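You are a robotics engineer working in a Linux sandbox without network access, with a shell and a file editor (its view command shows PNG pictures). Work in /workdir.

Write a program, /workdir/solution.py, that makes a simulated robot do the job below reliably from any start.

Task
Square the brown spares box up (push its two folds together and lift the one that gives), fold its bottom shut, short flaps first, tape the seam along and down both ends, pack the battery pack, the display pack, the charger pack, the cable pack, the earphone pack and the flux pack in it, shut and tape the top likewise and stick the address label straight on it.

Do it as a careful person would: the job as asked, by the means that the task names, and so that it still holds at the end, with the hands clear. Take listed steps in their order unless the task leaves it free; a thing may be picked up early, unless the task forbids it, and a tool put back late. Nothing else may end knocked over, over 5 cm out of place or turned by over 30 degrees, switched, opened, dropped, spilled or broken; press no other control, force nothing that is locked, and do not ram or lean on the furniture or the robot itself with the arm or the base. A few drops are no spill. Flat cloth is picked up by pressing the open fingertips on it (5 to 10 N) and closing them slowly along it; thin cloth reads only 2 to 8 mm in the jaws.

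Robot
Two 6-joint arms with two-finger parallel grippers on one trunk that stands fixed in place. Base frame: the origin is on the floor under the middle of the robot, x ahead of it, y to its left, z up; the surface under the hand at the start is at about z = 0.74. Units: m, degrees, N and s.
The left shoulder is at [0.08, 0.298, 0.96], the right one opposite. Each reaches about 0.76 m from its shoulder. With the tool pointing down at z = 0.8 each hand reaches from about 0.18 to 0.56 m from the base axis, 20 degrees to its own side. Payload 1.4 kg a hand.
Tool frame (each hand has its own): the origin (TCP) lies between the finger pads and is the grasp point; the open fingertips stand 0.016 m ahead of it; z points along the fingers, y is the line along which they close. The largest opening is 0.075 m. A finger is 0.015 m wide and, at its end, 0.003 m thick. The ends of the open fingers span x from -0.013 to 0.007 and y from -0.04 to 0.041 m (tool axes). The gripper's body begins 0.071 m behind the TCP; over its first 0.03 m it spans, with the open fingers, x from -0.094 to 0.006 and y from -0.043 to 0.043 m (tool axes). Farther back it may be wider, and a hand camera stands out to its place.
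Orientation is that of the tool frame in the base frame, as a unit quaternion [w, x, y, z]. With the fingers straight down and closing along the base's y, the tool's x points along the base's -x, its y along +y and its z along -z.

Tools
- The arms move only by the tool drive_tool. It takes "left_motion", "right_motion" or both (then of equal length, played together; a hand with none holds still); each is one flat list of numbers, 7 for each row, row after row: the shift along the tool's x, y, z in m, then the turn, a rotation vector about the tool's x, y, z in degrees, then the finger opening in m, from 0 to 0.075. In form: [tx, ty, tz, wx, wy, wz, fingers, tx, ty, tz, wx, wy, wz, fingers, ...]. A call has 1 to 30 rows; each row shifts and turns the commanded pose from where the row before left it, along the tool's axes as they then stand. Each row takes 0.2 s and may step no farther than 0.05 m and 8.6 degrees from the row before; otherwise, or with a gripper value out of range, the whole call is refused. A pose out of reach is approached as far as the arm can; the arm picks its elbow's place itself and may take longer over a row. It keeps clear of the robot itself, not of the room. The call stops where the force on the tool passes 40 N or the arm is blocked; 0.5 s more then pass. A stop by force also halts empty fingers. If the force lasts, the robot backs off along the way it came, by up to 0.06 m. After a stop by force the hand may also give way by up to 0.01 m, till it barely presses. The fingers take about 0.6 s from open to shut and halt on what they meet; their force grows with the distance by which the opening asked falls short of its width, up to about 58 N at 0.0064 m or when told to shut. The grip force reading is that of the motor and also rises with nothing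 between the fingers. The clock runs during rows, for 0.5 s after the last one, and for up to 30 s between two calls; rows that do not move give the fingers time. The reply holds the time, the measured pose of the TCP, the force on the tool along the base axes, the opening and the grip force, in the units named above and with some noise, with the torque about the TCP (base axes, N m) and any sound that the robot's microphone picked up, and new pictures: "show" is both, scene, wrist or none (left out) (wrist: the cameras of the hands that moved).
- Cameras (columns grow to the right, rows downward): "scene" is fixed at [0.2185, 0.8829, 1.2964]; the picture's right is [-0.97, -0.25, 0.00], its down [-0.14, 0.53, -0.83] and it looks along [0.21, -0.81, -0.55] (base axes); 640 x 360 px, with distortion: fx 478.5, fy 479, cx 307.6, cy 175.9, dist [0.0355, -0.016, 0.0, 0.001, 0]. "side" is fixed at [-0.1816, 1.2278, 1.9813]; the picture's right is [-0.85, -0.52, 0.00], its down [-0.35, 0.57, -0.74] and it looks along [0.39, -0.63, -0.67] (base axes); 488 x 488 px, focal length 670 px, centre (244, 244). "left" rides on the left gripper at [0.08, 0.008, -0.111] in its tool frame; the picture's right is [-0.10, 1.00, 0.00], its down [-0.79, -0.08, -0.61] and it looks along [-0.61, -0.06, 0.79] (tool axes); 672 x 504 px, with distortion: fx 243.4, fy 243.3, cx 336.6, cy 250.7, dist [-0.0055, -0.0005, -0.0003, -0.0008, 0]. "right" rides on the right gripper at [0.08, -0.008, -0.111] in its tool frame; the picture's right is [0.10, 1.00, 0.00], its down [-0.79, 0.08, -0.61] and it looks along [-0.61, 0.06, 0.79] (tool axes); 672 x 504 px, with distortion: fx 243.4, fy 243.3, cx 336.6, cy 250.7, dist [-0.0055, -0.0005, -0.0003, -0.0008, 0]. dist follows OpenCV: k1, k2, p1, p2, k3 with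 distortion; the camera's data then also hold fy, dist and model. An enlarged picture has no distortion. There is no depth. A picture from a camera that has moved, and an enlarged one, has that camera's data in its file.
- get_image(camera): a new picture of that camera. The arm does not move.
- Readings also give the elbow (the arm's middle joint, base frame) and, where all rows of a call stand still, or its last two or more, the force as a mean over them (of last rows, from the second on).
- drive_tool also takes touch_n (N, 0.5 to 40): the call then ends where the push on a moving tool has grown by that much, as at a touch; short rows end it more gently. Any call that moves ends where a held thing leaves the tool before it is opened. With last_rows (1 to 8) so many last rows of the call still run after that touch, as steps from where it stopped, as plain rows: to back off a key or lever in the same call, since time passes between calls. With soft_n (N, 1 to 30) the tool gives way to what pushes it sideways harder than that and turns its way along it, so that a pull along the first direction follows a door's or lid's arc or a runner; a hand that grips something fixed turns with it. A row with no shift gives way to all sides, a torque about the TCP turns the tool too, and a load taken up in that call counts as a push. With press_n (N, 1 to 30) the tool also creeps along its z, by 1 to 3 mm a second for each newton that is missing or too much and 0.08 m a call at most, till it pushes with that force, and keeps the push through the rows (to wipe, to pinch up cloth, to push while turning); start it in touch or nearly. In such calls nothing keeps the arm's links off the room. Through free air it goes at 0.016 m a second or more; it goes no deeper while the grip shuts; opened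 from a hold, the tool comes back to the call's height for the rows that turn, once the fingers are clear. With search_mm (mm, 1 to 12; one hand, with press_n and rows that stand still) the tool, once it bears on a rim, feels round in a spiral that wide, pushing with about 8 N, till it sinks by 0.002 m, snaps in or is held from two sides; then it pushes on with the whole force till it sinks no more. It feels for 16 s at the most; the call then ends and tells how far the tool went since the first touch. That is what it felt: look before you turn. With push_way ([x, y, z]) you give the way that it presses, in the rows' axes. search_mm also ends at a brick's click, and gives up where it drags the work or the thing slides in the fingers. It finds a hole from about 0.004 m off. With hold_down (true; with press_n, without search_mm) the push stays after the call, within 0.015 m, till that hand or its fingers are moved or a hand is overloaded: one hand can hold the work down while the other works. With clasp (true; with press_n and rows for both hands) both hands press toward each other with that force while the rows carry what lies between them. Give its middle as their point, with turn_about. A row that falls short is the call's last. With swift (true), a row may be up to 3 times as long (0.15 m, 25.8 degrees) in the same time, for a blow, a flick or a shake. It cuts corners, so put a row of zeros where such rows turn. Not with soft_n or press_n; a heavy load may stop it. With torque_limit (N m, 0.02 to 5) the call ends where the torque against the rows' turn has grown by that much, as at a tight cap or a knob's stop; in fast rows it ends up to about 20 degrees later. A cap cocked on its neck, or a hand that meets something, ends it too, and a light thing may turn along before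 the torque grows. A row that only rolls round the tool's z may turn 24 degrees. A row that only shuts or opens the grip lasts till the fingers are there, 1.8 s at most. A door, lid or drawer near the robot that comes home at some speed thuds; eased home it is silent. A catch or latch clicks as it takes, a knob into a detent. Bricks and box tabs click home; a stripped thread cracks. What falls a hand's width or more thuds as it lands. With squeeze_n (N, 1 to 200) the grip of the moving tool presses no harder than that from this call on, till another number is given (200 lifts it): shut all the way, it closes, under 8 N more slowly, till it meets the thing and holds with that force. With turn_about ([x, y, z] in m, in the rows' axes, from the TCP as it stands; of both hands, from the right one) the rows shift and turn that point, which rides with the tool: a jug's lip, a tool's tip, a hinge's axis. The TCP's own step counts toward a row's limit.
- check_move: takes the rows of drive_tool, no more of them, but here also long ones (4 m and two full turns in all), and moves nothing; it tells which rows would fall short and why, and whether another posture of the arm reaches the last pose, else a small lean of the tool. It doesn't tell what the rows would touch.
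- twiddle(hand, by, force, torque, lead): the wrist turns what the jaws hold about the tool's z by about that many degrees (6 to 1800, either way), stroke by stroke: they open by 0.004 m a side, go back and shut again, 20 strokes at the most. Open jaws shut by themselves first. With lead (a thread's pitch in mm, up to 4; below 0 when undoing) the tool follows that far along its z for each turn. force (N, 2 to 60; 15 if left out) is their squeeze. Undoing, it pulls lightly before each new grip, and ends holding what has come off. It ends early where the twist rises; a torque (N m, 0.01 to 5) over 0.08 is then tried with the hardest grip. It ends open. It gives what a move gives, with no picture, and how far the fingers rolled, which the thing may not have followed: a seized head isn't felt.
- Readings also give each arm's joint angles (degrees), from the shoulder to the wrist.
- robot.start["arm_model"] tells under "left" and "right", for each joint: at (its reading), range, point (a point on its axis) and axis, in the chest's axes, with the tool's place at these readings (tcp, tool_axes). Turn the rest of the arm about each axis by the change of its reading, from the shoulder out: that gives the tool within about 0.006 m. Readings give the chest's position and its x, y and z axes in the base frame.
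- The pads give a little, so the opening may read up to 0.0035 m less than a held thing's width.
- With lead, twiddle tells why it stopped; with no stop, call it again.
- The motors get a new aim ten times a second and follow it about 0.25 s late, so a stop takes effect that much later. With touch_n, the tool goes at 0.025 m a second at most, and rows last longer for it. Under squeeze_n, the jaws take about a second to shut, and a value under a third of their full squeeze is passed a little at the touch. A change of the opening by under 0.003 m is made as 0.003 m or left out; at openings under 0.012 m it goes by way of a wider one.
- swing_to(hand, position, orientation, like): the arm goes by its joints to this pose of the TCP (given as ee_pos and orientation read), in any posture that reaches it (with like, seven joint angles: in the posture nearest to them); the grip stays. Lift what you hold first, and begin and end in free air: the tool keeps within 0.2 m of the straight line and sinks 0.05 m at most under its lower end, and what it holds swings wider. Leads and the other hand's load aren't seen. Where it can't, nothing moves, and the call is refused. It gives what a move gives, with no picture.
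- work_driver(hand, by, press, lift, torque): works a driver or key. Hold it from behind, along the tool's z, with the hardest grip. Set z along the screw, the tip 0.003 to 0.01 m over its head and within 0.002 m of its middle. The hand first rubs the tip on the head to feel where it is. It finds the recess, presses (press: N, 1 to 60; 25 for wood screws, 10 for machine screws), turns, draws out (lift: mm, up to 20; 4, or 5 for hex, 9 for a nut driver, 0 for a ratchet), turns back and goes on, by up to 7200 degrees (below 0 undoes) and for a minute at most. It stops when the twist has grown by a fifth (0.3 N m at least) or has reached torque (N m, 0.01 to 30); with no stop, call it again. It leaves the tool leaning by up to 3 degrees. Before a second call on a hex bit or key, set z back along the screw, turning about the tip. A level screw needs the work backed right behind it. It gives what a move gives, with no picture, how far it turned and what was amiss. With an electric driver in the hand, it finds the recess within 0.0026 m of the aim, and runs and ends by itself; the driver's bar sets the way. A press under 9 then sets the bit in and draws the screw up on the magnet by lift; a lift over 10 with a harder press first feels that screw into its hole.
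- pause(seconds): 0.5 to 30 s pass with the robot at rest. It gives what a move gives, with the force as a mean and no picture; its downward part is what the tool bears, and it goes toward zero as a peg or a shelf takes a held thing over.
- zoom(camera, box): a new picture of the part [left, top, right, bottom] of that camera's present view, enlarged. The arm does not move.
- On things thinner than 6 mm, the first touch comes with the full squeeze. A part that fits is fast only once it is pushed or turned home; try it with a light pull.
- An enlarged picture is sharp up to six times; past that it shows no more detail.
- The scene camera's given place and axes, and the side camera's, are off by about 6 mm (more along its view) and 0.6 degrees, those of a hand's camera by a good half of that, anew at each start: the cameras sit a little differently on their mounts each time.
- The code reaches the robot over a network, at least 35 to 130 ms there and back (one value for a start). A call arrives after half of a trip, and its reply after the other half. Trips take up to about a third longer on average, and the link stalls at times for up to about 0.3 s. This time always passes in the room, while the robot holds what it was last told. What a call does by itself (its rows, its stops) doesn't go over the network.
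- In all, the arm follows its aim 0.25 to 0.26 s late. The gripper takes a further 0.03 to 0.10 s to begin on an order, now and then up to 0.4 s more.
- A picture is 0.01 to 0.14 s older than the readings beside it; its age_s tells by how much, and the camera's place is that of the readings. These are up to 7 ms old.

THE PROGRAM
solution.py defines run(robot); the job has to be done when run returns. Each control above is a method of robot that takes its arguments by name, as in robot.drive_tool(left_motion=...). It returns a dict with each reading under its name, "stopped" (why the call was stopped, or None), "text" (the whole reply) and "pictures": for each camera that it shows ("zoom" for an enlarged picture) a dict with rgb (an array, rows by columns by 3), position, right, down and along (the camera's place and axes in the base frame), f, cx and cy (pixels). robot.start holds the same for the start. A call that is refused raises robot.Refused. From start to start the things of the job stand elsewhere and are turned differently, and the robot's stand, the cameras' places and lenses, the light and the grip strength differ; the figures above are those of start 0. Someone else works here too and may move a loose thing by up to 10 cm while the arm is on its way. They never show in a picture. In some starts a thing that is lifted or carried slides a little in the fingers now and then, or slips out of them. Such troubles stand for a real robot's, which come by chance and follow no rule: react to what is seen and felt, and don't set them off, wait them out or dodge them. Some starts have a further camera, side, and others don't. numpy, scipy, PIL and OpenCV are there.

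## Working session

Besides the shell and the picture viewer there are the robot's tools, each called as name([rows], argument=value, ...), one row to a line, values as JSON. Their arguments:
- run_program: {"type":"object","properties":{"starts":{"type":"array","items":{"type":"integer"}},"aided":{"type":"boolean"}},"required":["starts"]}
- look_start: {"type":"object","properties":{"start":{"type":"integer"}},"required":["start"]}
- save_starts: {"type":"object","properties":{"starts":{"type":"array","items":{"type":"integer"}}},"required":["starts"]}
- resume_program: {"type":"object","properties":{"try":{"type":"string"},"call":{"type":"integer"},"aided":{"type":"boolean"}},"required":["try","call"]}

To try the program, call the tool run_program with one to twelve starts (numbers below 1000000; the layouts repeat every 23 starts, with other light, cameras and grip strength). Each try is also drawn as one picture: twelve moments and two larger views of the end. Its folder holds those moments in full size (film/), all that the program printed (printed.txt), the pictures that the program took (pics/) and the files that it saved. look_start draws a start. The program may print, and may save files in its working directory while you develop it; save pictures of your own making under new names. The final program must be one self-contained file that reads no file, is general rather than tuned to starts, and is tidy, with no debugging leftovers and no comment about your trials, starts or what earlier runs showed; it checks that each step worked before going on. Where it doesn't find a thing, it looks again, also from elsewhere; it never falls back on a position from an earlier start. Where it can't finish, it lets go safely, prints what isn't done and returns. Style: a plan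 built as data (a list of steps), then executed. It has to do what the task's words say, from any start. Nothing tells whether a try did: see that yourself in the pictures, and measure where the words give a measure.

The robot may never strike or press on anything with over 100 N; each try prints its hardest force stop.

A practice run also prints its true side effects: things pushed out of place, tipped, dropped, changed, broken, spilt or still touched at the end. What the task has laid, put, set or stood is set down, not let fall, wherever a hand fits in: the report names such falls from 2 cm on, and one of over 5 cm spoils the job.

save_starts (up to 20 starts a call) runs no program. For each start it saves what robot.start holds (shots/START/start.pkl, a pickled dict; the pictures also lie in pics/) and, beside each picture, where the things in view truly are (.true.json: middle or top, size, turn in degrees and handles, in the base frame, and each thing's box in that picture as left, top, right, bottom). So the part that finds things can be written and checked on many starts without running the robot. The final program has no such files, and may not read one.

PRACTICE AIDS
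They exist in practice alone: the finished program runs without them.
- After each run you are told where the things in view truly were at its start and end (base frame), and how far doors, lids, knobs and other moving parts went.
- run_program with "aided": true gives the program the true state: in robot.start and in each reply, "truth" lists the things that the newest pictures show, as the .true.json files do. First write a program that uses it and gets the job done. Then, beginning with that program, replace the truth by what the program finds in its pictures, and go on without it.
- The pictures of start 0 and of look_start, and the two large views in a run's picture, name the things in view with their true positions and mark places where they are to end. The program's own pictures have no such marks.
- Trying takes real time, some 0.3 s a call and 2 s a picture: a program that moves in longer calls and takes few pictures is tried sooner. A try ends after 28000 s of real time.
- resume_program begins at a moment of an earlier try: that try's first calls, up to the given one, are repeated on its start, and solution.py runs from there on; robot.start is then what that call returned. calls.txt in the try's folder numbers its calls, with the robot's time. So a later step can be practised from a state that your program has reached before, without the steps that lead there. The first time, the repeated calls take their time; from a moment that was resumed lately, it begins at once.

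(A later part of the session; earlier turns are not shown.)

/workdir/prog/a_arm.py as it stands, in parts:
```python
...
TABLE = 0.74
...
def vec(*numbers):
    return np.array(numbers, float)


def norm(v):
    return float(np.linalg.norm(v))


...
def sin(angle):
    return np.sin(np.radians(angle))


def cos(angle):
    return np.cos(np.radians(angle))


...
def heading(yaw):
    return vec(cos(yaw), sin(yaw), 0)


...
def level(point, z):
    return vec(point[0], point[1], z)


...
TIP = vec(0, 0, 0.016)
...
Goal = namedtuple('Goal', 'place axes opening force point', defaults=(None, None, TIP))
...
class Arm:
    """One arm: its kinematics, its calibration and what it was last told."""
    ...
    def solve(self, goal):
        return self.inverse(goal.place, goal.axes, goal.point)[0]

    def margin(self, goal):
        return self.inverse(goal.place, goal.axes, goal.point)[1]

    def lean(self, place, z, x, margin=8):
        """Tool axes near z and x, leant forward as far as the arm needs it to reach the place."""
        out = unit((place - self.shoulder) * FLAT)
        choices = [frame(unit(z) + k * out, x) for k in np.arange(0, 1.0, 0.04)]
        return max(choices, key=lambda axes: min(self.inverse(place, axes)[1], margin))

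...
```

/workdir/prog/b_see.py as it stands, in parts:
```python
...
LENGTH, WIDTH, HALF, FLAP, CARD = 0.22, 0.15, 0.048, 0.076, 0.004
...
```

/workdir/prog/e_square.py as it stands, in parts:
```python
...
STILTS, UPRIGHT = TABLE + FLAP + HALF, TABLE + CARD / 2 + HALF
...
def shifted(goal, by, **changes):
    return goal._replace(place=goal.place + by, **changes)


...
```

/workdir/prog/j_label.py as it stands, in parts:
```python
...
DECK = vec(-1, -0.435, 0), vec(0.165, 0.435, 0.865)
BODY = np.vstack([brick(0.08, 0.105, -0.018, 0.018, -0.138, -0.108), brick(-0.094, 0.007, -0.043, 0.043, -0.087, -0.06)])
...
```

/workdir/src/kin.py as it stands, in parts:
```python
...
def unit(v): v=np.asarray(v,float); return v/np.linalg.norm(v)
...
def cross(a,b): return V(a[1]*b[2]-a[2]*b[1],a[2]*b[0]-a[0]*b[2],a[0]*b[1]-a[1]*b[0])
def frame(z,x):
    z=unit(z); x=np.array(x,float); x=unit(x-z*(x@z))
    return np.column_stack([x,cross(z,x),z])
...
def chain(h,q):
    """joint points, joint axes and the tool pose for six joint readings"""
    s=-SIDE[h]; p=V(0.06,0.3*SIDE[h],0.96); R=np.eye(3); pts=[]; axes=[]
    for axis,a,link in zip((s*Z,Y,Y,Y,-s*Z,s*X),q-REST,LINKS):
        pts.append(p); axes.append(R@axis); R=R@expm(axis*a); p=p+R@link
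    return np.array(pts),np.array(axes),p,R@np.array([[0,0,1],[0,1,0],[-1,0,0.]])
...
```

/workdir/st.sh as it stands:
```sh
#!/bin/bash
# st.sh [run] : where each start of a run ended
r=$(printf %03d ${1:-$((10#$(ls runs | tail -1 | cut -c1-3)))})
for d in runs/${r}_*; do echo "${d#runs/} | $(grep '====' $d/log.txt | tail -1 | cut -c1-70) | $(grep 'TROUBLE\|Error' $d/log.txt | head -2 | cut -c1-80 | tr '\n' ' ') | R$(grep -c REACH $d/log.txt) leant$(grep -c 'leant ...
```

```bash
cd /workdir && cat prog/i_pack.py prog/d_packs.py; cat tmp/off.py | head -60; ./st.sh 81; ls runs/081_start1
```

```text
# ---------------------------------------------------------------- turning the box over and packing it

LYING = TABLE + CARD + WIDTH / 2


def tip_over(job, pivot, heights, middle):
    """Lifts the box between two fingertips through these heights, so that it swings round them, and sets it down."""
    yaw = job.box[2]
    take_between(job, pivot, yaw, 5.5)
    for height in heights:
        job.body.move(clasp(job, level(pivot, height), yaw, 0, 5.5), 0.008, 3)
        peek('tip')
    job.body.move(clasp(job, level(middle, heights[-1]), yaw, 0, 5.5), 0.012)
    job.body.move(clasp(job, middle, yaw, 0, 5.5), 0.008)
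    let_go(job, middle, yaw)
    peek()


def turn_over(job):
    """Turns the box by two quarter turns, its taped end first toward the robot and then down."""
    stilts, lying, upright = (STILTS, job.flaps), (None, job.flaps), (UPRIGHT, np.roll(job.flaps, 4))
    for _ in range(5):
        if job.middle == STILTS:
            shove(job, *CROSSWISE)
            job.floor, v = 1.0, heading(job.box[2] + 90)
            tip_over(job, level(job.box, STILTS - 0.009) + 0.035 * v, (0.89, 0.925), level(job.box, LYING + 0.032))
            job.box[:2], job.middle = job.box[:2] - 0.009 * v[:2], None
            locate_box(job, stilts)
        else:
            job.floor, v = 0.93, heading(job.box[2] + 90)
            pivot = level(job.box, LYING - 0.017) + 0.035 * v
            tip_over(job, pivot, (0.82, 0.835, 0.848, 0.856), level(pivot, UPRIGHT + 0.034))
            job.box, (job.middle, job.flaps) = vec(*(pivot - 0.017 * v)[:2], job.box[2], 180 - job.box[3]), upright
            locate_box(job, lying)
        if job.middle == UPRIGHT:
            return
    raise Trouble('the box does not turn over')


def for_packing(job):
    """A pose of the box with its length toward the left shoulder, at which that hand reaches into both its rows."""
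    x, shoulder = site(job, 0.4, 0, -36)[0], job.left.shoulder
    y = shoulder[1] - np.sqrt(max(0.468 ** 2 - (x - shoulder[0]) ** 2, 0.22 ** 2))
    return x, y, min(atan(y - shoulder[1], x - shoulder[0]) + 8, -32)


def set_for_packing(job):
    shove(job, *for_packing(job))
    job.park(job.right)


def fetch(job, name):
    """Takes a pack in the left hand, so that it will hang level in the box. A far one is first brought nearer."""
    zone = footprint(job.box_outline(), 0.02)
    for attempt in range(9):
        grasp = find_grasp(job.left, name, locate_pack(job, name))
        log('fetch', name, job.packs[name], grasp)
        if grasp is None or attempt % 3 == 2:
            drag(job, name, drag_way(job, name, zone))
        elif pick_up(job, name, *grasp):
            place = None if abs(grasp[1] - PACK_TILT) <= 6 else free_place(job, name, zone, *grasp)
            if place is None:
                return
            set_down(job, name, place, *grasp)
    raise Trouble(f'the {name} pack does not stay in the hand')


def lower_in(job, name, along, row, base):
    """Takes the held pack down between the flaps, moves it against the wall of its row and lets it go.

    False if it slipped out on the way there.
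    """
    body, arm, pack = job.body, job.left, PACKS[name]
    out, low = 0.069 - pack.length / 2 + grasp_offset(name), TABLE + CARD + base + pack.height - PACK_DEPTH
    near = np.clip(0.8, low + 0.006, low + 0.028)

    def goal(across, z):
        middle, u, v = rim(job)
        place = level(middle, z) + along * u + across * row * v
        return Goal(place, arm.lean(place, 0.16 * row * v - Z + 3 * max(along, 0) * u, row * v, 4))

    for _ in range(3):
        job.hover({arm: goal(0.025, 0.96)})
        body.reach(arm, goal(0.025, 0.95))
        if not holds(arm, name):
            return False
        way = [(0.03, 0.915), (out - 0.008, 0.885), (out - 0.008, 0.845), (out - 0.008, near + 0.012)]
        if all(body.reach(arm, goal(*stage), 0.015) < 0.014 for stage in way):
            rep('near', arm)
            body.move({arm: goal(out + 0.003, near)}, rows=3)
            body.move({arm: goal(out + 0.001, low - 0.002)}, 0.008)
            rep('low', arm)
            body.grip(arm, pack.width + 0.007, squeeze_n=200)
            body.move({arm: goal(out - 0.005, 0.88)}, 0.02)
            body.move({arm: goal(0.03, 0.96)})
            return True
        rep('BLOCKED', arm)
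        job.rise(arm)
        locate_box(job)
        job.park(job.right)
    raise Trouble(f'the {name} pack does not go into the box')


def put_in(job, name, along, row, base):
    """Packs one pack: along the box from its middle, in the far (1) or near (-1) row, on something this high."""
    job.floor = CLEAR
    for _ in range(3):
        fetch(job, name)
        if lower_in(job, name, along, row, base):
            del job.packs[name]
            locate_box(job)
            job.park(job.right)
            packrep(job)
            return
    raise Trouble(f'the {name} pack is not in the box')


# ---------------------------------------------------------------- moving the packs

BEAM, DRAG_REACH, PACK_TILT, PACK_DEPTH = 0.17, 0.65, 9, 0.009


def pack_solid(name, pose):
    return placed(pack_shape(PACKS[name]._replace(colour=None)), *pose)[0]


def locate_pack(job, name):
    pose, pack = job.packs[name], PACKS[name]
    others = footprint([pack_solid(*other) for other in job.packs.items() if other[0] != name])
    job.packs[name] = job.sight(job.left if pose[1] > -0.03 else job.right, pack_shape(pack), pack.colour, pose,
                                range(0, 180, 15), job.loose & ~others)
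    return job.packs[name]


def grasp_offset(name):
    """A pack is held off its middle, toward the wall that it will lie at, so that the hand fits in the box."""
    return min(0.017, PACKS[name].length / 2 - 0.01)


def pack_grasp(name, pose, turn, tilt):
    x = heading(pose[2] + turn)
    return Goal(level(pose, TABLE + PACKS[name].height - PACK_DEPTH) + grasp_offset(name) * x, frame(sin(tilt) * x - cos(tilt) * Z, x))


def raised(goal, height):
    return goal._replace(place=goal.place + height * Z)


def reachable(arm, goal, margin=3):
    """Whether the arm gets to the goal and a little above it, clear of the robot's trunk."""
    return min(arm.margin(goal), arm.margin(raised(goal, 0.03))) > margin and arm.hull(arm.solve(goal))[:, 0].min() > BEAM


def find_grasp(arm, name, pose, tilts=(9, 3, 15, -3, -9, 21, -15)):
    """The turn and tilt with which the arm can take a pack by its width, or None."""
    turns = (90, -90) if PACKS[name].length > PACKS[name].width else (90, -90, 0, 180)
    for tilt in tilts:
        good = [turn for turn in turns if reachable(arm, pack_grasp(name, pose, turn, tilt))]
        if good:
            return min(good, key=lambda turn: abs(arm.solve(pack_grasp(name, pose, turn, tilt))[5])), tilt
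    return None


def obstacles(job, name):
    """Everything that a pack could run into."""
    solids = [pack_solid(*other) for other in job.packs.items() if other[0] != name]
    return footprint(solids + placed(GUN_OUTLINE, *job.gun) + job.box_outline()) | job.fixed


def holds(arm, name):
    return -0.007 < arm.width - PACKS[name].width < 0.004


def pick_up(job, name, turn, tilt):
    """Takes a pack from the table with the left hand. False if it is not held."""
    body, arm = job.body, job.left
    goal = pack_grasp(name, job.packs[name], turn, tilt)._replace(opening=PACKS[name].width + 0.022)
    if job.hover({arm: goal}) and body.reach(arm, raised(goal, 0.022), 0.03) < 0.01 and body.reach(arm, goal) < 0.006:
        rep('pick', arm)
        if body.grip(arm, 0, squeeze_n=14) and holds(arm, name):
            body.move({arm: raised(goal, 0.03)._replace(opening=0)}, 0.015)
            if holds(arm, name) and job.rise(arm) and holds(arm, name):
                return True
    body.grip(arm, goal.opening, squeeze_n=200)
    job.rise(arm)
    return False


def set_down(job, name, pose, turn, tilt):
    body, arm, goal = job.body, job.left, pack_grasp(name, pose, turn, tilt)
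    job.hover({arm: goal})
    if holds(arm, name):
        body.move({arm: raised(goal, 0.02)})
        body.move({arm: raised(goal, -0.002)}, 0.008)
    body.grip(arm, PACKS[name].width + 0.018, squeeze_n=200)
    job.rise(arm)
    job.packs[name] = pose


def free_place(job, name, zone, turn, tilt):
    """A pose outside the zone where the held pack can be set down and taken up again, or None."""
    room = distance_to(obstacles(job, name) | ~job.loose)
    barred = (room < 0.052) | (distance_to(zone) < 0.054) | (range_from(job.left.shoulder) > 0.49)
    cost = np.abs(GRID[..., 0] - 0.3) - 0.3 * np.minimum(GRID[..., 1], 0.5) - 6 * np.minimum(room, 0.07) + 9 * barred
    for _ in range(12):
        cell = np.unravel_index(cost.argmin(), cost.shape)
        if cost[cell] > 5:
            break
        for roll in (60, -60, 90, -90, 30, -30, 0):
            pose = vec(*GRID[cell][:2], yaw_of(job.left.shoulder - GRID[cell]) + roll - turn)
            if all(reachable(job.left, pack_grasp(name, pose, turn, angle), 6) for angle in (tilt, PACK_TILT)):
                return pose
        cost += 9 * (range_from(GRID[cell]) < 0.02)
    return None


def drag_way(job, name, zone):
    """A way for a pack out of the zone, if possible to where the left hand can take it."""
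    taken, outline = obstacles(job, name), footprint([pack_solid(name, (*GRID[14, 14, :2], job.packs[name][2]))], 0, (29, 29))
    gap = distance_to(cv2.dilate(taken.astype(np.uint8), outline.astype(np.uint8)) > 0)
    reach = [range_from(arm.shoulder) for arm in job.arms]
    toll = 1 + 12 * ramp(gap, 0.02, 0) + 40 * (gap == 0) + 1000 * ((distance_to(job.fixed) < 0.025) | (np.minimum(*reach) > DRAG_REACH))
    prize = 80 * (reach[0] > 0.455) + 100 * reach[0] + 150 * ramp(gap, 0.03, 0.01) + 1e5 * ((distance_to(zone) < 0.054) | (reach[0] > DRAG_REACH))
    return route(toll, prize + 1000 * (GRID[..., 0] < 0.23), job.packs[name])


def slide(body, paths, press):
    """Presses fingertips on something and takes it along their paths."""
    body.move({arm: path[0] for arm, path in paths.items()}, 0.006)
    pressed = {}
    for arm, path in paths.items():
        pulls = [0.45 * (b.place - a.place) / max(norm(b.place - a.place), 0.005) for a, b in zip(path, path[1:])]
        pressed[arm] = [goal._replace(force=press * (pull - Z)) for goal, pull in zip(path[:1] + path + path[-1:], [0, 0] + pulls + pulls[-1:])]
    body.play(pressed)
    body.move({arm: path[-1]._replace(place=arm.at()) for arm, path in paths.items()}, rows=2)


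def drag(job, name, way):
    """Slides a pack along a way, or as far along it as one arm reaches, with a fingertip on its top."""
    parts = {arm: way[np.cumprod(np.linalg.norm((way - arm.shoulder) * FLAT, axis=1) < DRAG_REACH + 0.035) > 0] for arm in job.arms}
    arm = max(parts, key=lambda arm: len(parts[arm]))
    way = parts[arm]
    if len(way) < 2:
        raise Trouble(f'the {name} pack is out of reach')
    places = way[np.linspace(0, len(way) - 1, len(way) // 3 + 2).astype(int)] + (TABLE + PACKS[name].height) * Z
    paths = [[Goal(p, arm.lean(p + 0.015 * Z, -Z, side * cross(Z, p - arm.shoulder)), 0) for p in places] for side in (-arm.side, arm.side)]
    path = max(paths, key=lambda path: min(min(arm.margin(goal) for goal in path), 3))
    log('way', way[::max(len(way) // 5, 1), :2], way[-1])
    job.park(*(other for other in job.arms if other is not arm and other.at()[1] * other.side < 0.2))
    if job.hover({arm: path[0]}) and job.body.move({arm: raised(path[0], 0.015)}):
        slide(job.body, {arm: path}, 7)
        rep('dragged', arm)
        job.packs[name] = vec(*arm.at()[:2], job.packs[name][2])
    job.rise(arm)


def clear_zone(job, zone):
    """Moves the packs out of a part of the table."""
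    misses = dict.fromkeys(PACKS, 0)
    for _ in range(20):
        inside = [name for name, pose in job.packs.items() if (footprint([pack_solid(name, pose)]) & zone).any()]
        if not inside:
            return
        name = min(inside, key=lambda name: norm(job.packs[name][:2] - job.left.shoulder[:2]))
        if not (footprint([pack_solid(name, locate_pack(job, name))]) & zone).any():
            continue
        grasp = find_grasp(job.left, name, job.packs[name])
        place = grasp and free_place(job, name, zone, *grasp)
        log('clear', name, job.packs[name], grasp, place)
        if place is None or misses[name] % 3 == 2:
            drag(job, name, drag_way(job, name, zone))
        elif pick_up(job, name, *grasp):
            set_down(job, name, place, *grasp)
        misses[name] += 1
        locate_pack(job, name)
        log('now', job.packs[name], DEV['T'].get(name + ' pack', {}).get('centre'), DEV['T'].get(name + ' pack', {}).get('tilt'))
    raise Trouble('the packs are still in the way')
"""offline access to the program and to a run's pictures"""
import glob,pickle,os,sys,json,time
exec(''.join(open(f).read() for f in sorted(glob.glob('/workdir/prog/?_*.py'))))
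np.set_printoptions(suppress=True,precision=4,linewidth=200)
def log(*a): print(*[np.round(x,4) if isinstance(x,(float,np.ndarray)) else x for x in a])
def rdir(n,s=None): return sorted(glob.glob(f'/workdir/runs/{n:03d}_start{"*" if s is None else s}'))[0]
def raw(n,s=None):
    out=[]
    with open(rdir(n,s)+'/shots.pkl','rb') as f:
        while True:
            try: P=pickle.load(f)
            except EOFError: return out
            out.append(P)
def rgb(P): return cv2.imdecode(P['jpg'],1)
def views(n,s=None,sel=lambda P:True,errors_from=-1):
    R=raw(n,s); arms={'left':Arm('left',1),'right':Arm('right',-1)}; out=[]
    for P in R:
        if P['cam'] in arms and not P['zoom'] and sel(P):
            a=arms[P['cam']]; a.__dict__.update(P["arms"][a.name]); a.errors=np.r_[a.errors,np.zeros(18-len(a.errors))]; v=View(a,dict(P,rgb=rgb(P))); v.n=P['n']; v.truth={t['name'].replace('brown spares ',''):t for t in P['truth'] or []}; out.append(v)
    for a in arms.values(): a.__dict__.update(R[errors_from]["arms"][a.name]); a.errors=np.r_[a.errors,np.zeros(18-len(a.errors))]
    for v in out: v.locate()
    return out
def truth(V):
    T={}
    for v in V: T.update(v.truth)
    return T
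def tile(ims,cols,w=None,labels=None,out='/workdir/tmp/m.png'):
    ims=[np.clip(i,0,255).astype(np.uint8) for i in ims]; ims=[np.dstack([i]*3) if i.ndim==2 else i for i in ims]
    w=w or ims[0].shape[1]; ims=[cv2.resize(i,(w,round(w*i.shape[0]/i.shape[1])),interpolation=cv2.INTER_AREA if w<i.shape[1] else cv2.INTER_CUBIC) for i in ims]; h=max(i.shape[0] for i in ims)
    ims=[np.ascontiguousarray(np.pad(i,((0,h-i.shape[0]),(0,0),(0,0)))) for i in ims]
    for i,l in zip(ims,labels or []): cv2.putText(i,str(l),(3,13),0,0.45,(255,255,0))
    while len(ims)%cols: ims.append(ims[0]*0)
    cv2.imwrite(out,np.vstack([np.hstack(ims[i:i+cols]) for i in range(0,len(ims),cols)])[...,::-1])
def draw(v,solids,im=None,col=(0,255,0)):
    im=np.ascontiguousarray(np.clip(v.rgb,0,255).astype(np.uint8)) if im is None else im
    for s in solids:
        p=v.project(np.asarray(s)); cv2.polylines(im,[np.round(cv2.convexHull(np.clip(p,-3000,3000).astype(np.float32))*8).astype(np.int32)],True,col,1,cv2.LINE_AA,3)
    return im
def up(im): return im[::-1,::-1]
if os.path.exists('/workdir/tmp/m.png'): os.remove('/workdir/tmp/m.png')
import warnings; warnings.simplefilter('ignore')
def mosaic(V,z,res=0.003,x=(0.1,0.9),y=(-0.62,0.68)):
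    G=np.stack(np.meshgrid(np.arange(*x,res),np.arange(*y,res),z,indexing='ij'),-1)[:,:,0]; S=[]
    for v in V:
        im,ok=v.spread_out(v.rgb,G); ok&=np.linalg.norm(G-v.place,axis=2)<3*(v.place[2]-z); ok&=(G-v.place)@v.axes[:,2]>0.05
        S.append(np.where(ok[...,None],im,np.nan))
    im=np.clip(up(np.nan_to_num(np.nanmedian(S,0))),0,255).astype(np.uint8).copy()
    for a in np.arange(np.ceil(x[0]*10)/10,x[1],0.1): cv2.putText(im,f'-{a:.1f}',(0,int((x[1]-a)/res)+3),0,0.33,(255,0,0))
    for a in np.arange(np.ceil(y[0]*10)/10,y[1],0.1): cv2.putText(im,f'|{a:.1f}',(int((y[1]-a)/res)-1,im.shape[0]-4),0,0.33,(255,0,0))
    return im
SURVEYS=[(60,s) for s in (0,1,2,4,5,6,8,9,10,11)]
def crop(v,p,half,im=None,size=110):
    c=v.project(np.array(p,float)); r=half*243/max((p-v.place)@v.axes[:,2],0.02)
    M=np.array([[size/2/r,0,size/2-c[0]*size/2/r],[0,size/2/r,size/2-c[1]*size/2/r]])
    return cv2.warpAffine(np.clip(v.rgb if im is None else im,0,255).astype(np.uint8),M,(size,size),flags=cv2.INTER_CUBIC)
def sees(v,p): return sample(v.clear,v.project(np.array(p,float))[None,None])[0,0]>0 and (p-v.place)@v.axes[:,2]>0.05

exec(open('/workdir/tmp/lay.py').read().split("\n",1)[1].split("if __name__")[0].replace('def truth','def truth0').replace('V(','vec(').replace('az(','heading('))
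def survey(r,s):
    V=views(r,s)[:30]; T={**truth0(s),**truth(V)}; t=T['box']; u=heading(t['yaw']); w=cross(Z,u); c=vec(*t['centre'])+0.075*u
081_start0 | [463] ==== 10 turn the box over  clock 655 | [493] TROUBLE the box is not to be seen  | R8 leant0 stop2 thud0
081_start1 | [1149] ==== 26 smooth the label down  clock 1570 | [1186] TROUBLE the label does not lie flat and straight  | R0 leant0 stop3 thud0
081_start11 | [160] ==== 4 stand it bottom up  clock 231.8 | [205] TROUBLE the box is not to be seen  | R0 leant0 stop0 thud0
081_start17 | [587] ==== 12 pack the battery pack  clock 771.4 | [678] TROUBLE the battery pack does not stay in the hand  | R0 leant0 stop1 thud0
081_start2 | [129] ==== 3 square the box up  clock 250.4 | [183] TROUBLE the flat box does not slide  | R0 leant0 stop0 thud0
081_start20 | [271] ==== 4 stand it bottom up  clock 375.7 | [315] TROUBLE the box is not to be seen  | R0 leant0 stop0 thud0
081_start22 | [214] ==== 4 stand it bottom up  clock 355.9 | [258] TROUBLE the box is not to be seen  | R0 leant0 stop0 thud0
081_start4 | [199] ==== 4 stand it bottom up  clock 301.9 | [244] TROUBLE the box is not to be seen  | R0 leant0 stop0 thud0
081_start5 | [197] ==== 4 stand it bottom up  clock 295.7 | [241] TROUBLE the box is not to be seen  | R0 leant0 stop0 thud0
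081_start9 | [160] ==== 4 stand it bottom up  clock 243.4 | [204] TROUBLE the box is not to be seen  | R0 leant0 stop0 thud0
calls.txt
film.png
log.txt
printed.txt
solution.py
state.txt
```

```bash
cd /workdir && grep -h "lying" runs/081_*/log.txt | awk '{print $3,$4,$5,$6}' | awk '$4+0>84' ; grep -h survey runs/081_*/log.txt | cut -c1-30 | tr '\n' ' '; cat > tmp/su.py <<'E'
exec(open('/workdir/tmp/off.py').read().split("SURVEYS")[0])
def fits2(arm, goal, wall=-0.42):
    joints, _, place, axes = arm.chain(arm.solve(goal))
    links = np.linspace([joints[2], joints[3], joints[4]], [joints[3], joints[4], place + axes @ vec(-0.044, 0, -0.1)], 6).reshape(-1, 3)
    return min(arm.margin(goal), *(1000*(min(np.linalg.norm(points - np.clip(points, *DECK), axis=1).min(), points[:, 1].min() - wall, np.hypot(points[:,0],points[:,1]).min()-0.07) - radius - 0.01)
        for points, radius in ((links, 0.04), (place + BODY @ axes.T, 0))))
def raising(box, target, first, last, along, swing, side, n=7):
    start = level(box, 0) - (HALF + 0.054) * heading(box[2] + 90)
    end = level(target, 0) + (WIDTH + CARD) / 2 * heading(target[2] + 90)
    out=[]
    for k in np.linspace(0, 1, n):
        pitch, u = first + (last - first) * k, heading(box[2] + (target[2] - box[2]) * k)
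        inward = cos(pitch) * cross(Z, u) - sin(pitch) * Z
        z = TABLE + 0.172 * sin(90 * k) + 0.156 * cos(90 * k) + 0.054 * sin(pitch) + 0.012 * sin(180 * k)
        out.append(Goal(level(start + (end - start) * k ** 1.5, z) + along * u, frame(cos(swing) * inward + sin(swing) * u, side * u)))
    return out
import itertools
for box,target in (((0.38,0.065,-87),(0.41,0.02,-80)),((0.38,0.16,-87),(0.41,0.02,-80)),((0.44,0.065,-87),(0.455,0.02,-80)),((0.44,0.16,-87),(0.455,0.02,-80))):
  print(box,target)
  for arm in (Arm('left',1),Arm('right',-1)):
    R=[]
    for first,along,swing,side in itertools.product((0,10,20,30),(-0.06,-0.03,0,0.03,0.06),range(-60,61,10),(1,-1)):
        P=raising(box,target,first,88,along,swing,side,4); g=P[0]
        inward=cos(first)*heading(box[2]+90)-sin(first)*Z
        gap=-(((BODY-TIP)@g.axes.T)@inward).max()-0.022
        if gap<0.003 or min(arm.margin(p) for p in P)<2: continue
        m=min(fits2(arm,p) for p in P+[shifted(g,-0.035*inward-0.054*sin(first)*Z)])
        if m>2: R.append((first,along,swing,side,round(m)))
    print(' ',arm.name,len(R),sorted(R,key=lambda r:(r[0],abs(r[1]),-r[4]))[:8])
E
python3 tmp/su.py
```

```text
[0.3759 0.0824 -85.61 92.45]
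[0.3863 0.0669 -88.39 92.2]
[0.4242 0.1429 -85.41 93.08]
[0.3702 0.1587 -94.23 92.95]
[0.3692 0.1169 -86.46 92.76]
[0.3856 0.0677 -84.83 92.6]
[0.3605 0.1539 -88.28 92.56]
[0.373 0.06363 -82.29 92.43]
[0.4414 0.1309 -89.16 91.88]
[53] survey 0.278 -0.4952 [0.4 [49] survey 0.188 -0.528 [0.45 [47] survey 0.33 -0.4348 [0.54 [52] survey 0.146 -0.4328 [0.3 [52] survey 0.288 -0.544 [0.48 [51] survey 0.14 -0.488 [0.392 [49] survey 0.272 -0.588 [0.47 [52] survey 0.192 -0.436 [0.36 [51] survey 0.28 -0.532 [0.475 [51] survey 0.34 -0.444 [0.518 (0.38, 0.065, -87) (0.41, 0.02, -80)
  left 12 [(20, 0, 30, -1, 6), (20, 0.03, 40, -1, 7), (20, -0.03, 30, -1, 3), (20, -0.06, 20, -1, 5), (30, 0, 30, -1, 15), (30, 0, 40, -1, 6), (30, 0.03, 40, -1, 11), (30, -0.03, 30, -1, 9)]
  right 0 []
(0.38, 0.16, -87) (0.41, 0.02, -80)
  left 3 [(30, -0.03, 20, -1, 4), (30, 0.03, 30, -1, 4), (30, -0.06, 20, -1, 3)]
  right 0 []
(0.44, 0.065, -87) (0.455, 0.02, -80)
  left 4 [(20, 0, 40, -1, 3), (30, 0, 40, -1, 9), (30, -0.03, 40, -1, 4), (30, -0.06, 30, -1, 6)]
  right 0 []
(0.44, 0.16, -87) (0.455, 0.02, -80)
  left 0 []
  right 0 []
```

```bash
cd /workdir && python3 - <<'E'
s=open('tmp/su.py').read().split("import itertools")[0]
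exec(s)
import itertools
L,Rr=Arm('left',1),Arm('right',-1)
def sf(x,y,yaw):
    u=heading(yaw); v=cross(Z,u); middle=vec(x,y,STILTS+HALF-CARD); m=[]
    for angle,radius,gap in ((0,0.1,0.03),(0,0.055,0.02),(60,0.052,0),(100,0.048,0),(145,0.045,0),(100,0.068,0)):
        tilt=np.interp(angle,(90,150),(18,12))
        for arm in (L,Rr):
            out=-arm.side*u; place = middle + (LENGTH / 2 + gap - radius * sin(angle)) * out + radius * cos(angle) * Z + 0.003 * v
            z=unit(0.25 * v - cos(tilt) * Z - sin(tilt) * out); g=Goal(place, arm.lean(place, z, sin(10) * out - cos(10) * v, 4))
            m.append((round(arm.margin(g)),round(np.degrees(np.arccos(min(1,g.axes[:,2]@z))))*(angle>50)))
    m=np.array(m); return m[:,0].min(),m[:,1].max()
for yaw in (-80,-70,-60):
  print('yaw',yaw)
  for x in (0.33,0.37,0.41,0.435,0.455):
    print(x,[tuple(map(int,sf(x,y,yaw))) for y in (0.02,0.06,0.1,0.14)])
for box,target in (((0.36,0.065,-82),(0.37,0.06,-75)),((0.36,0.16,-94),(0.37,0.06,-75)),((0.36,0.16,-82),(0.37,0.06,-75)),((0.36,0.22,-87),(0.37,0.06,-75)),((0.44,0.065,-87),(0.44,0.08,-75)),((0.44,0.2,-87),(0.44,0.08,-75))):
    print(box,target)
    arm=L; R=[]
    for first,along,swing,side in itertools.product((10,20,30,40,50),(-0.06,-0.03,0,0.03,0.06),range(-40,41,10),(1,-1)):
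        P=raising(box,target,first,88,along,swing,side,4); g=P[0]
        inward=cos(first)*heading(box[2]+90)-sin(first)*Z
        gap=-(((BODY-TIP)@g.axes.T)@inward).max()-0.022
        if gap<0.003 or min(arm.margin(p) for p in P)<2: continue
        m=min(fits2(arm,p) for p in P+[shifted(g,-0.035*inward-0.054*sin(first)*Z)])
        if m>2: R.append((first,along,swing,side,round(m)))
    print(' ',arm.name,len(R),sorted(R,key=lambda r:(r[0],abs(r[1]),-r[4]))[:6])
E
```

```text
yaw -80
0.33 [(22, 0), (22, 0), (21, 0), (18, 0)]
0.37 [(19, 0), (19, 0), (18, 0), (16, 0)]
0.41 [(14, 0), (14, 0), (11, 0), (10, 0)]
0.435 [(10, 0), (8, 0), (8, 0), (5, 4)]
0.455 [(4, 0), (5, 0), (5, 2), (4, 6)]
yaw -70
0.33 [(17, 0), (17, 0), (16, 0), (14, 0)]
0.37 [(12, 0), (11, 0), (9, 0), (9, 0)]
0.41 [(9, 0), (7, 0), (5, 0), (4, 4)]
0.435 [(7, 0), (5, 0), (5, 2), (5, 8)]
0.455 [(9, 0), (7, 2), (5, 6), (4, 10)]
yaw -60
0.33 [(9, 0), (9, 0), (7, 0), (7, 0)]
0.37 [(6, 0), (4, 0), (4, 0), (5, 2)]
0.41 [(5, 0), (4, 0), (6, 4), (9, 8)]
0.435 [(9, 0), (7, 4), (5, 8), (6, 12)]
0.455 [(5, 4), (5, 6), (5, 10), (5, 16)]
(0.36, 0.065, -82) (0.37, 0.06, -75)
  left 27 [(20, -0.06, 30, -1, 3), (30, 0, 40, -1, 11), (30, -0.03, 40, -1, 6), (30, -0.03, 30, -1, 4), (30, -0.06, 30, -1, 10), (40, 0, 40, -1, 17)]
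(0.36, 0.16, -94) (0.37, 0.06, -75)
  left 43 [(20, 0.06, 20, -1, 3), (30, 0, 10, -1, 5), (30, 0, 20, -1, 4), (30, -0.03, 10, -1, 7), (30, 0.03, 20, -1, 7), (30, -0.03, 20, -1, 2)]
(0.36, 0.16, -82) (0.37, 0.06, -75)
  left 51 [(20, 0, 20, -1, 6), (20, -0.03, 10, -1, 9), (20, -0.06, 10, -1, 7), (20, 0.06, 30, -1, 6), (30, 0, 20, -1, 14), (30, 0, 10, -1, 5)]
(0.36, 0.22, -87) (0.37, 0.06, -75)
  left 34 [(30, 0, 10, -1, 5), (30, 0, 20, -1, 3), (30, -0.03, 10, -1, 6), (30, 0.03, 20, -1, 5), (30, 0.06, 20, -1, 9), (30, -0.06, 10, -1, 4)]
(0.44, 0.065, -87) (0.44, 0.08, -75)
  left 44 [(10, -0.03, 20, -1, 5), (10, 0.03, 30, -1, 4), (20, 0, 30, -1, 10), (20, 0, 40, -1, 3), (20, 0.03, 30, -1, 10), (20, 0.03, 40, -1, 10)]
(0.44, 0.2, -87) (0.44, 0.08, -75)
  left 26 [(40, 0, 30, -1, 9), (40, 0, 40, -1, 7), (40, 0.03, 30, -1, 10), (40, -0.03, 20, -1, 8), (40, -0.03, 30, -1, 8), (40, -0.03, 40, -1, 8)]
```

```bash
cd /workdir && sed -n '/==== 3/,$p' runs/081_start2/log.txt | cut -c1-150; for s in 4 5 9 11 20 22; do sed -n '/==== 3/,$p' runs/081_start$s/log.txt | grep lying | cut -d' ' -f3-6 | tr '\n' ' '; echo; done; sed -n '/==== 9/,$p' runs/081_start0/log.txt | grep -v "\] flap \|side 90" | cut -c1-210
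```

```text
[129] ==== 3 square the box up  clock 250.4
[132] lying [0.5019 -0.05369 -56.18 1.592] 0.9132 242 T: c= front=[0.454, 0.013, 0.742] yaw=-56.0 tilt=0 th=[2.0] 
[141] lying [0.4068 -0.01854 -76.33 2.158] 0.8621 225 T: c= front=[0.385, 0.054, 0.742] yaw=-76.0 tilt=0 th=[2.0] 
[150] lying [0.4041 -0.01806 -78.39 2.01] 0.9042 217 T: c= front=[0.383, 0.056, 0.742] yaw=-78.0 tilt=0 th=[2.0] 
[159] lying [0.4 -0.01553 -80.64 2.101] 0.8927 208 T: c= front=[0.382, 0.06, 0.742] yaw=-81.0 tilt=0 th=[2.0] 
[168] lying [0.3988 -0.01495 -81.17 1.916] 0.8922 207 T: c= front=[0.381, 0.06, 0.742] yaw=-81.0 tilt=0 th=[2.0] 
[177] lying [0.3986 -0.01483 -81.22 2.072] 0.9013 210 T: c= front=[0.381, 0.06, 0.742] yaw=-81.0 tilt=0 th=[2.0] 
[183] TROUBLE the flat box does not slide
[185]  T: c= front=[0.381, 0.06, 0.742] yaw=-81.0 tilt=0 th=[2.0] 
[0.3683 0.05715 -103.4 1.979] [0.3715 0.08337 -87.54 1.834] [0.3671 0.1065 -86.8 44.05] [0.3605 0.1539 -88.28 92.56] 
[0.4119 -0.0454 -78.84 2.32] [0.3886 -0.01954 -81.31 1.855] [0.3869 -0.0155 -83.18 1.707] [0.3824 0.0132 -82.51 49.23] [0.373 0.06363 -82.29 92.43] 
[0.5186 0.05757 -98.39 2.462] [0.4584 0.06542 -86.28 2.27] [0.4507 0.06321 -86.06 2.201] [0.444 0.08543 -86.21 40.4] [0.4414 0.1309 -89.16 91.88] 
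[0.4384 0.06983 -83.4 2.239] [0.4359 0.07863 -84.31 2.014] [0.433 0.09941 -82.3 40.67] [0.4242 0.1429 -85.41 93.08] 
[0.3469 0.06006 -11.53 2.43] [0.3692 0.0552 -38.22 2.326] [0.3891 0.04799 -75.54 2.152] [0.3898 0.04732 -80.12 2.018] [0.3884 0.04964 -82.54 2.125] [0.3808 0.05441 -84.37 2.231] [0.3799 0.04961 -84.43 1.604] [0.3768 0.07207 -84.15 43.76] [0.3692 0.1169 -86.46 92.76] 
[0.4492 -0.06683 -89.47 2.147] [0.3914 -0.0133 -83.93 3.068] [0.3892 0.01679 -84.32 47.6] [0.3856 0.0677 -84.83 92.6] 
[317] ==== 9 tape the bottom  clock 479.6
[322] find scarlet [0.416 -0.244 -36] 0.8217 [0.4181 -0.242 -39.84] 0.9597 238
[322] gun [0.4181 -0.242 -39.84] ((0.425 -0.237 0.769) -39 0)
[325] close ([0.4169 -0.2414 -39.88] [0.00158 0.001622 0.3346] 0.9495 94)
[328] grip r tip [0.367 -0.224 0.743] e [-1 1 -2] F (-0.6 0.7 1.5) g 0.0218
[329] lifted r tip [0.37 -0.225 0.854] e [2 -0 -0] F (-0.1 -1.2 -6.5) g 0.0218
[330] grip [8.121 9.889e-05 1.089e-05 -0.001712] 1 64 0.0218
[334] grip [9.992 0.008911 0.0002494 0.001929] 1 62 0.0218
[338] low T: c=[0.4607 -0.0185 0.864] front=[0.417, -0.082, 0.864] yaw=-32.0 tilt=90 th=[87.4] FB=52 KB=52 LB=94 RB=93
[339] press l tip [0.441 -0.013 0.945] e [-1 1 0] F (-0.4 -0.2 4.6) g 0.0701
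[340] press l tip [0.438 -0.01 0.927] e [-4 4 -8] F (-0.2 -0.6 8.6) g 0.0598
[341] press l tip [0.437 -0.01 0.913] e [-5 4 -12] F (-1.8 0.9 15.5) g 0.0493
[342] press l tip [0.436 -0.01 0.911] e [-7 4 -4] F (-4.9 4 19.7) g 0.0448
[343] press l tip [0.434 -0.008 0.903] e [-9 6 -12] F (-7.3 5.5 26.3) g 0.0446
[345] grip [7.971 0.00166 1.927e-06 0.0008025] 0.9683 61 0.0218
[346] GUN centre [7 3 -9] handle [7 3 -10] roller~ [7 3 -8] box shift [-5 6] -32 90 0
[347] side 0 lean 0 at [141 -73] miss [11 4] N 0 [0 0] 
[348] side 0 lean 0 at [141 -65] miss [3 -1] N 0 [1.1 -0.3] 
[349] side 0 lean 0 at [138 -62] miss [0 -1] N 0 [1.6 -0.8] 
[350] side 0 lean 0 at [133 -62] miss [0 -0] N 0 [1.7 -1] 
[351] side 0 lean 0 at [124 -61] miss [-1 0] N 2 [1.8 -1.1] 
[352] side 0 lean 0 at [122 -62] miss [-0 1] N 4 [1.8 -1.1] 
[353] side 0 lean 0 at [120 -62] miss [0 1] N 6 [1.7 -0.9] 
[354] side 0 lean 0 at [120 -61] miss [4 1] N 5.5 [1.6 -0.9] 
[355] side 0 lean 0 at [120 -56] miss [4 2] N 5.5 [2.1 -1.1] 
[356] side 0 lean 0 at [120 -51] miss [4 2] N 5.5 [2.5 -1.1] 
[357] side 0 lean 0 at [120 -43] miss [1 2] N 5.5 [2.8 -1.1] 
[358] side 0 lean 0 at [120 -39] miss [2 1] N 5.5 [2.7 -0.8] 
[359] side 0 lean 0 at [120 -34] miss [2 0] N 5.5 [2.9 -0.8] rip
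[360] side 0 lean 0 at [120 -27] miss [0 -0] N 5.5 [3.1 -0.9] rip
[361] side 0 lean 0 at [120 -22] miss [-0 -1] N 5.5 [3.2 -1] 
[362] side 0 lean 0 at [120 -16] miss [-1 -1] N 5.5 [3.3 -1.2] 
[363] side 0 lean 0 at [120 -13] miss [1 -1] N 5.5 [3.3 -1.3] 
[364] grip [7.492 -0.001248 -0.0001043 -0.0002166] 0.9839 61 0.0218
[365] GUN centre [9 2 -10] handle [10 3 -10] roller~ [8 0 -10] box shift [-5 6] -32 90 0
[366] glide [123 21] [118 20] 
[367] glide [94 20] [96 16] 
[378] GUN centre [5 3 -7] handle [6 4 -7] roller~ [4 2 -7] box shift [-5 6] -32 90 0
[383] press l tip [0.482 0.032 0.913] e [0 2 -2] F (5.3 0.1 6.9) g 0
[384] press l tip [0.481 0.032 0.912] e [-1 2 -3] F (-4.3 1 5.5) g 0
[385] press l tip [0.481 0.032 0.91] e [-1 2 -5] F (-3.2 1.1 14.9) g 0
[386] grip [7.423 -0.001498 -0.0001351 -0.0001814] 1 62 0.0218
[387] GUN centre [6 3 -7] handle [7 4 -7] roller~ [4 2 -7] box shift [-5 6] -32 90 0
[394] grip [7.321 -0.00159 -0.0001646 -0.0001489] 0.9839 61 0.0218
[395] GUN centre [6 4 -7] handle [7 4 -7] roller~ [4 4 -7] box shift [-5 6] -32 90 0
[402] grip [7.283 -0.001593 -0.0002162 -0.000193] 1 62 0.0218
[403] GUN centre [8 2 -5] handle [8 3 -7] roller~ [8 0 -2] box shift [-5 6] -32 90 0
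[406] glide [-142 12] [-138 15] 
[407] glide [-138 -12] [-134 -10] 
[408] side 180 lean 61 at [-130 -12] miss [1 4] N 2 [0.4 0.3] 
[409] side 180 lean 61 at [-128 -16] miss [-2 -0] N 4 [0.7 1] 
[410] side 180 lean 61 at [-127 -15] miss [-2 0] N 6 [0.6 0.8] rip
[411] GUN centre [2 3 -8] handle [3 1 -9] roller~ [0 6 -6] box shift [-5 6] -32 90 0
[413] side 180 lean 61 at [-127 -18] miss [1 -1] N 5 [0.4 0.7] 
[414] side 180 lean 61 at [-127 -24] miss [2 -1] N 5 [0.5 0.5] 
[415] side 180 lean 61 at [-127 -30] miss [1 -1] N 5 [0.6 0.5] 
[416] side 180 lean 61 at [-128 -36] miss [1 -1] N 5 [0.7 0.5] rip
[417] side 180 lean 60 at [-127 -43] miss [1 1] N 5 [0.8 0.5] 
[418] side 180 lean 58 at [-127 -51] miss [-1 0] N 5 [0.9 0.7] 
[419] side 180 lean 56 at [-127 -57] miss [-2 -1] N 5 [0.8 0.7] 
[420] side 180 lean 55 at [-127 -61] miss [0 -0] N 5 [0.4 0.1] 
[421] grip [7.514 -0.00153 -0.0002441 -0.0004215] 0.9839 61 0.0218
[422] GUN centre [2 2 -9] handle [4 1 -9] roller~ [-1 4 -9] box shift [-5 6] -32 90 0
[423] side 180 lean 50 at [-126 -59] miss [2 -2] N 5 [0.4 0.2] 
[424] side 180 lean 46 at [-125 -63] miss [-1 1] N 5 [0.5 0] 
[425] side 180 lean 42 at [-124 -63] miss [-2 2] N 5 [0.5 0.1] 
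[426] TEXT (heard: snap)
[426] side 180 lean 38 at [-115 -58] miss [3 2] N 5 [0.5 0.3] 
[429] GUN centre [-4 -1 -12] handle [-3 0 -13] roller~ [-6 -2 -10] box shift [3 8] -29 90 0
[437] TEXT (stopped in row 4 (right hand): the force on the tool passed its limit at 40 N (the readings are from after the stop); the commanded pose is now the measured one)
[439] down r tip [0.363 -0.223 0.741] e [-4 0 -3] F (-0.6 0.4 4.9) g 0.0218
[450] standing [0.4803 -0.03139 -36.08 94.35] (0.03983) 19 T: c=[0.6247 -0.1445 0.864] front=[0.648, -0.218, 0.864] yaw=20.0 tilt=90 th=[87.5] FB=90 KB=90 LB=94
[456] standing [0.5819 -0.1324 -74.12 92.47] (0.3428) 278 T: c=[0.6247 -0.1445 0.864] front=[0.648, -0.218, 0.864] yaw=20.0 tilt=90 th=[87.5] FB=90 KB=90 LB=94
[463] standing [0.6214 -0.1529 19.47 87.61] (0.9107) 1010 T: c=[0.6247 -0.1445 0.864] front=[0.648, -0.218, 0.864] yaw=20.0 tilt=90 th=[87.5] FB=90 KB=90 LB=94
[463] done T: c=[0.6247 -0.1445 0.864] front=[0.648, -0.218, 0.864] yaw=20.0 tilt=90 th=[87.5] FB=90 KB=90 LB=94 cpu 3.642
[463] ==== 10 turn the box over  clock 655
[465] REACH left take_between move 4 5 -12 [55 53 80 -5 125 132]
[465] REACH right take_between move 4 5 -102 [16 68 28 63 77 -93]
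[466] REACH left take_between move 0 18 -12 [55 53 79 -5 125 132]
[466] REACH right take_between move 17 18 -89 [16 68 28 63 77 -93]
[467] REACH left take_between move 0 3 -11 [54 54 78 -5 125 131]
[467] REACH right take_between move 2 3 -89 [16 68 28 63 77 -93]
[468] REACH left turn_over shove 0 56 -11 [54 54 78 -5 125 131]
[468] REACH right turn_over shove 0 56 -89 [16 68 28 63 77 -93]
[470] shoved l tip [0.402 0.132 0.914] e [12 -0 42] F (-4.3 -1.2 -0.3) g 0
[470] shoved r tip [0.423 -0.071 0.916] e [-7 21 44] F (4.9 -2.1 3.8) g 0
[472]  T: c=[0.3827 -0.07328 0.864] front=[0.39, -0.15, 0.864] yaw=8.0 tilt=90 th=[87.4] FB=90 KB=90 LB=94
[481] standing [0.4039 -0.02733 -84.27 91.96] (0.2979) 174 T: c=[0.3793 -0.06142 0.864] front=[0.388, -0.138, 0.864] yaw=9.0 tilt=90 th=[87.4] FB=90 KB=90 LB=94 RB=93
[487] standing [0.4139 -0.08135 -122.3 87.3] (0.09288) 90 T: c=[0.3793 -0.06142 0.864] front=[0.388, -0.138, 0.864] yaw=9.0 tilt=90 th=[87.4] FB=90 KB=90 LB=94 RB=93
[493] standing [0.338 -0.03736 -84.43 92.49] (0.243) 288 T: c=[0.3793 -0.06142 0.864] front=[0.388, -0.138, 0.864] yaw=9.0 tilt=90 th=[87.4] FB=90 KB=90 LB=94 RB=93
[493] TROUBLE the box is not to be seen
[495]  T: c=[0.3793 -0.06142 0.864] front=[0.388, -0.138, 0.864] yaw=9.0 tilt=90 th=[87.4] FB=90 KB=90 LB=94 RB=93
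```

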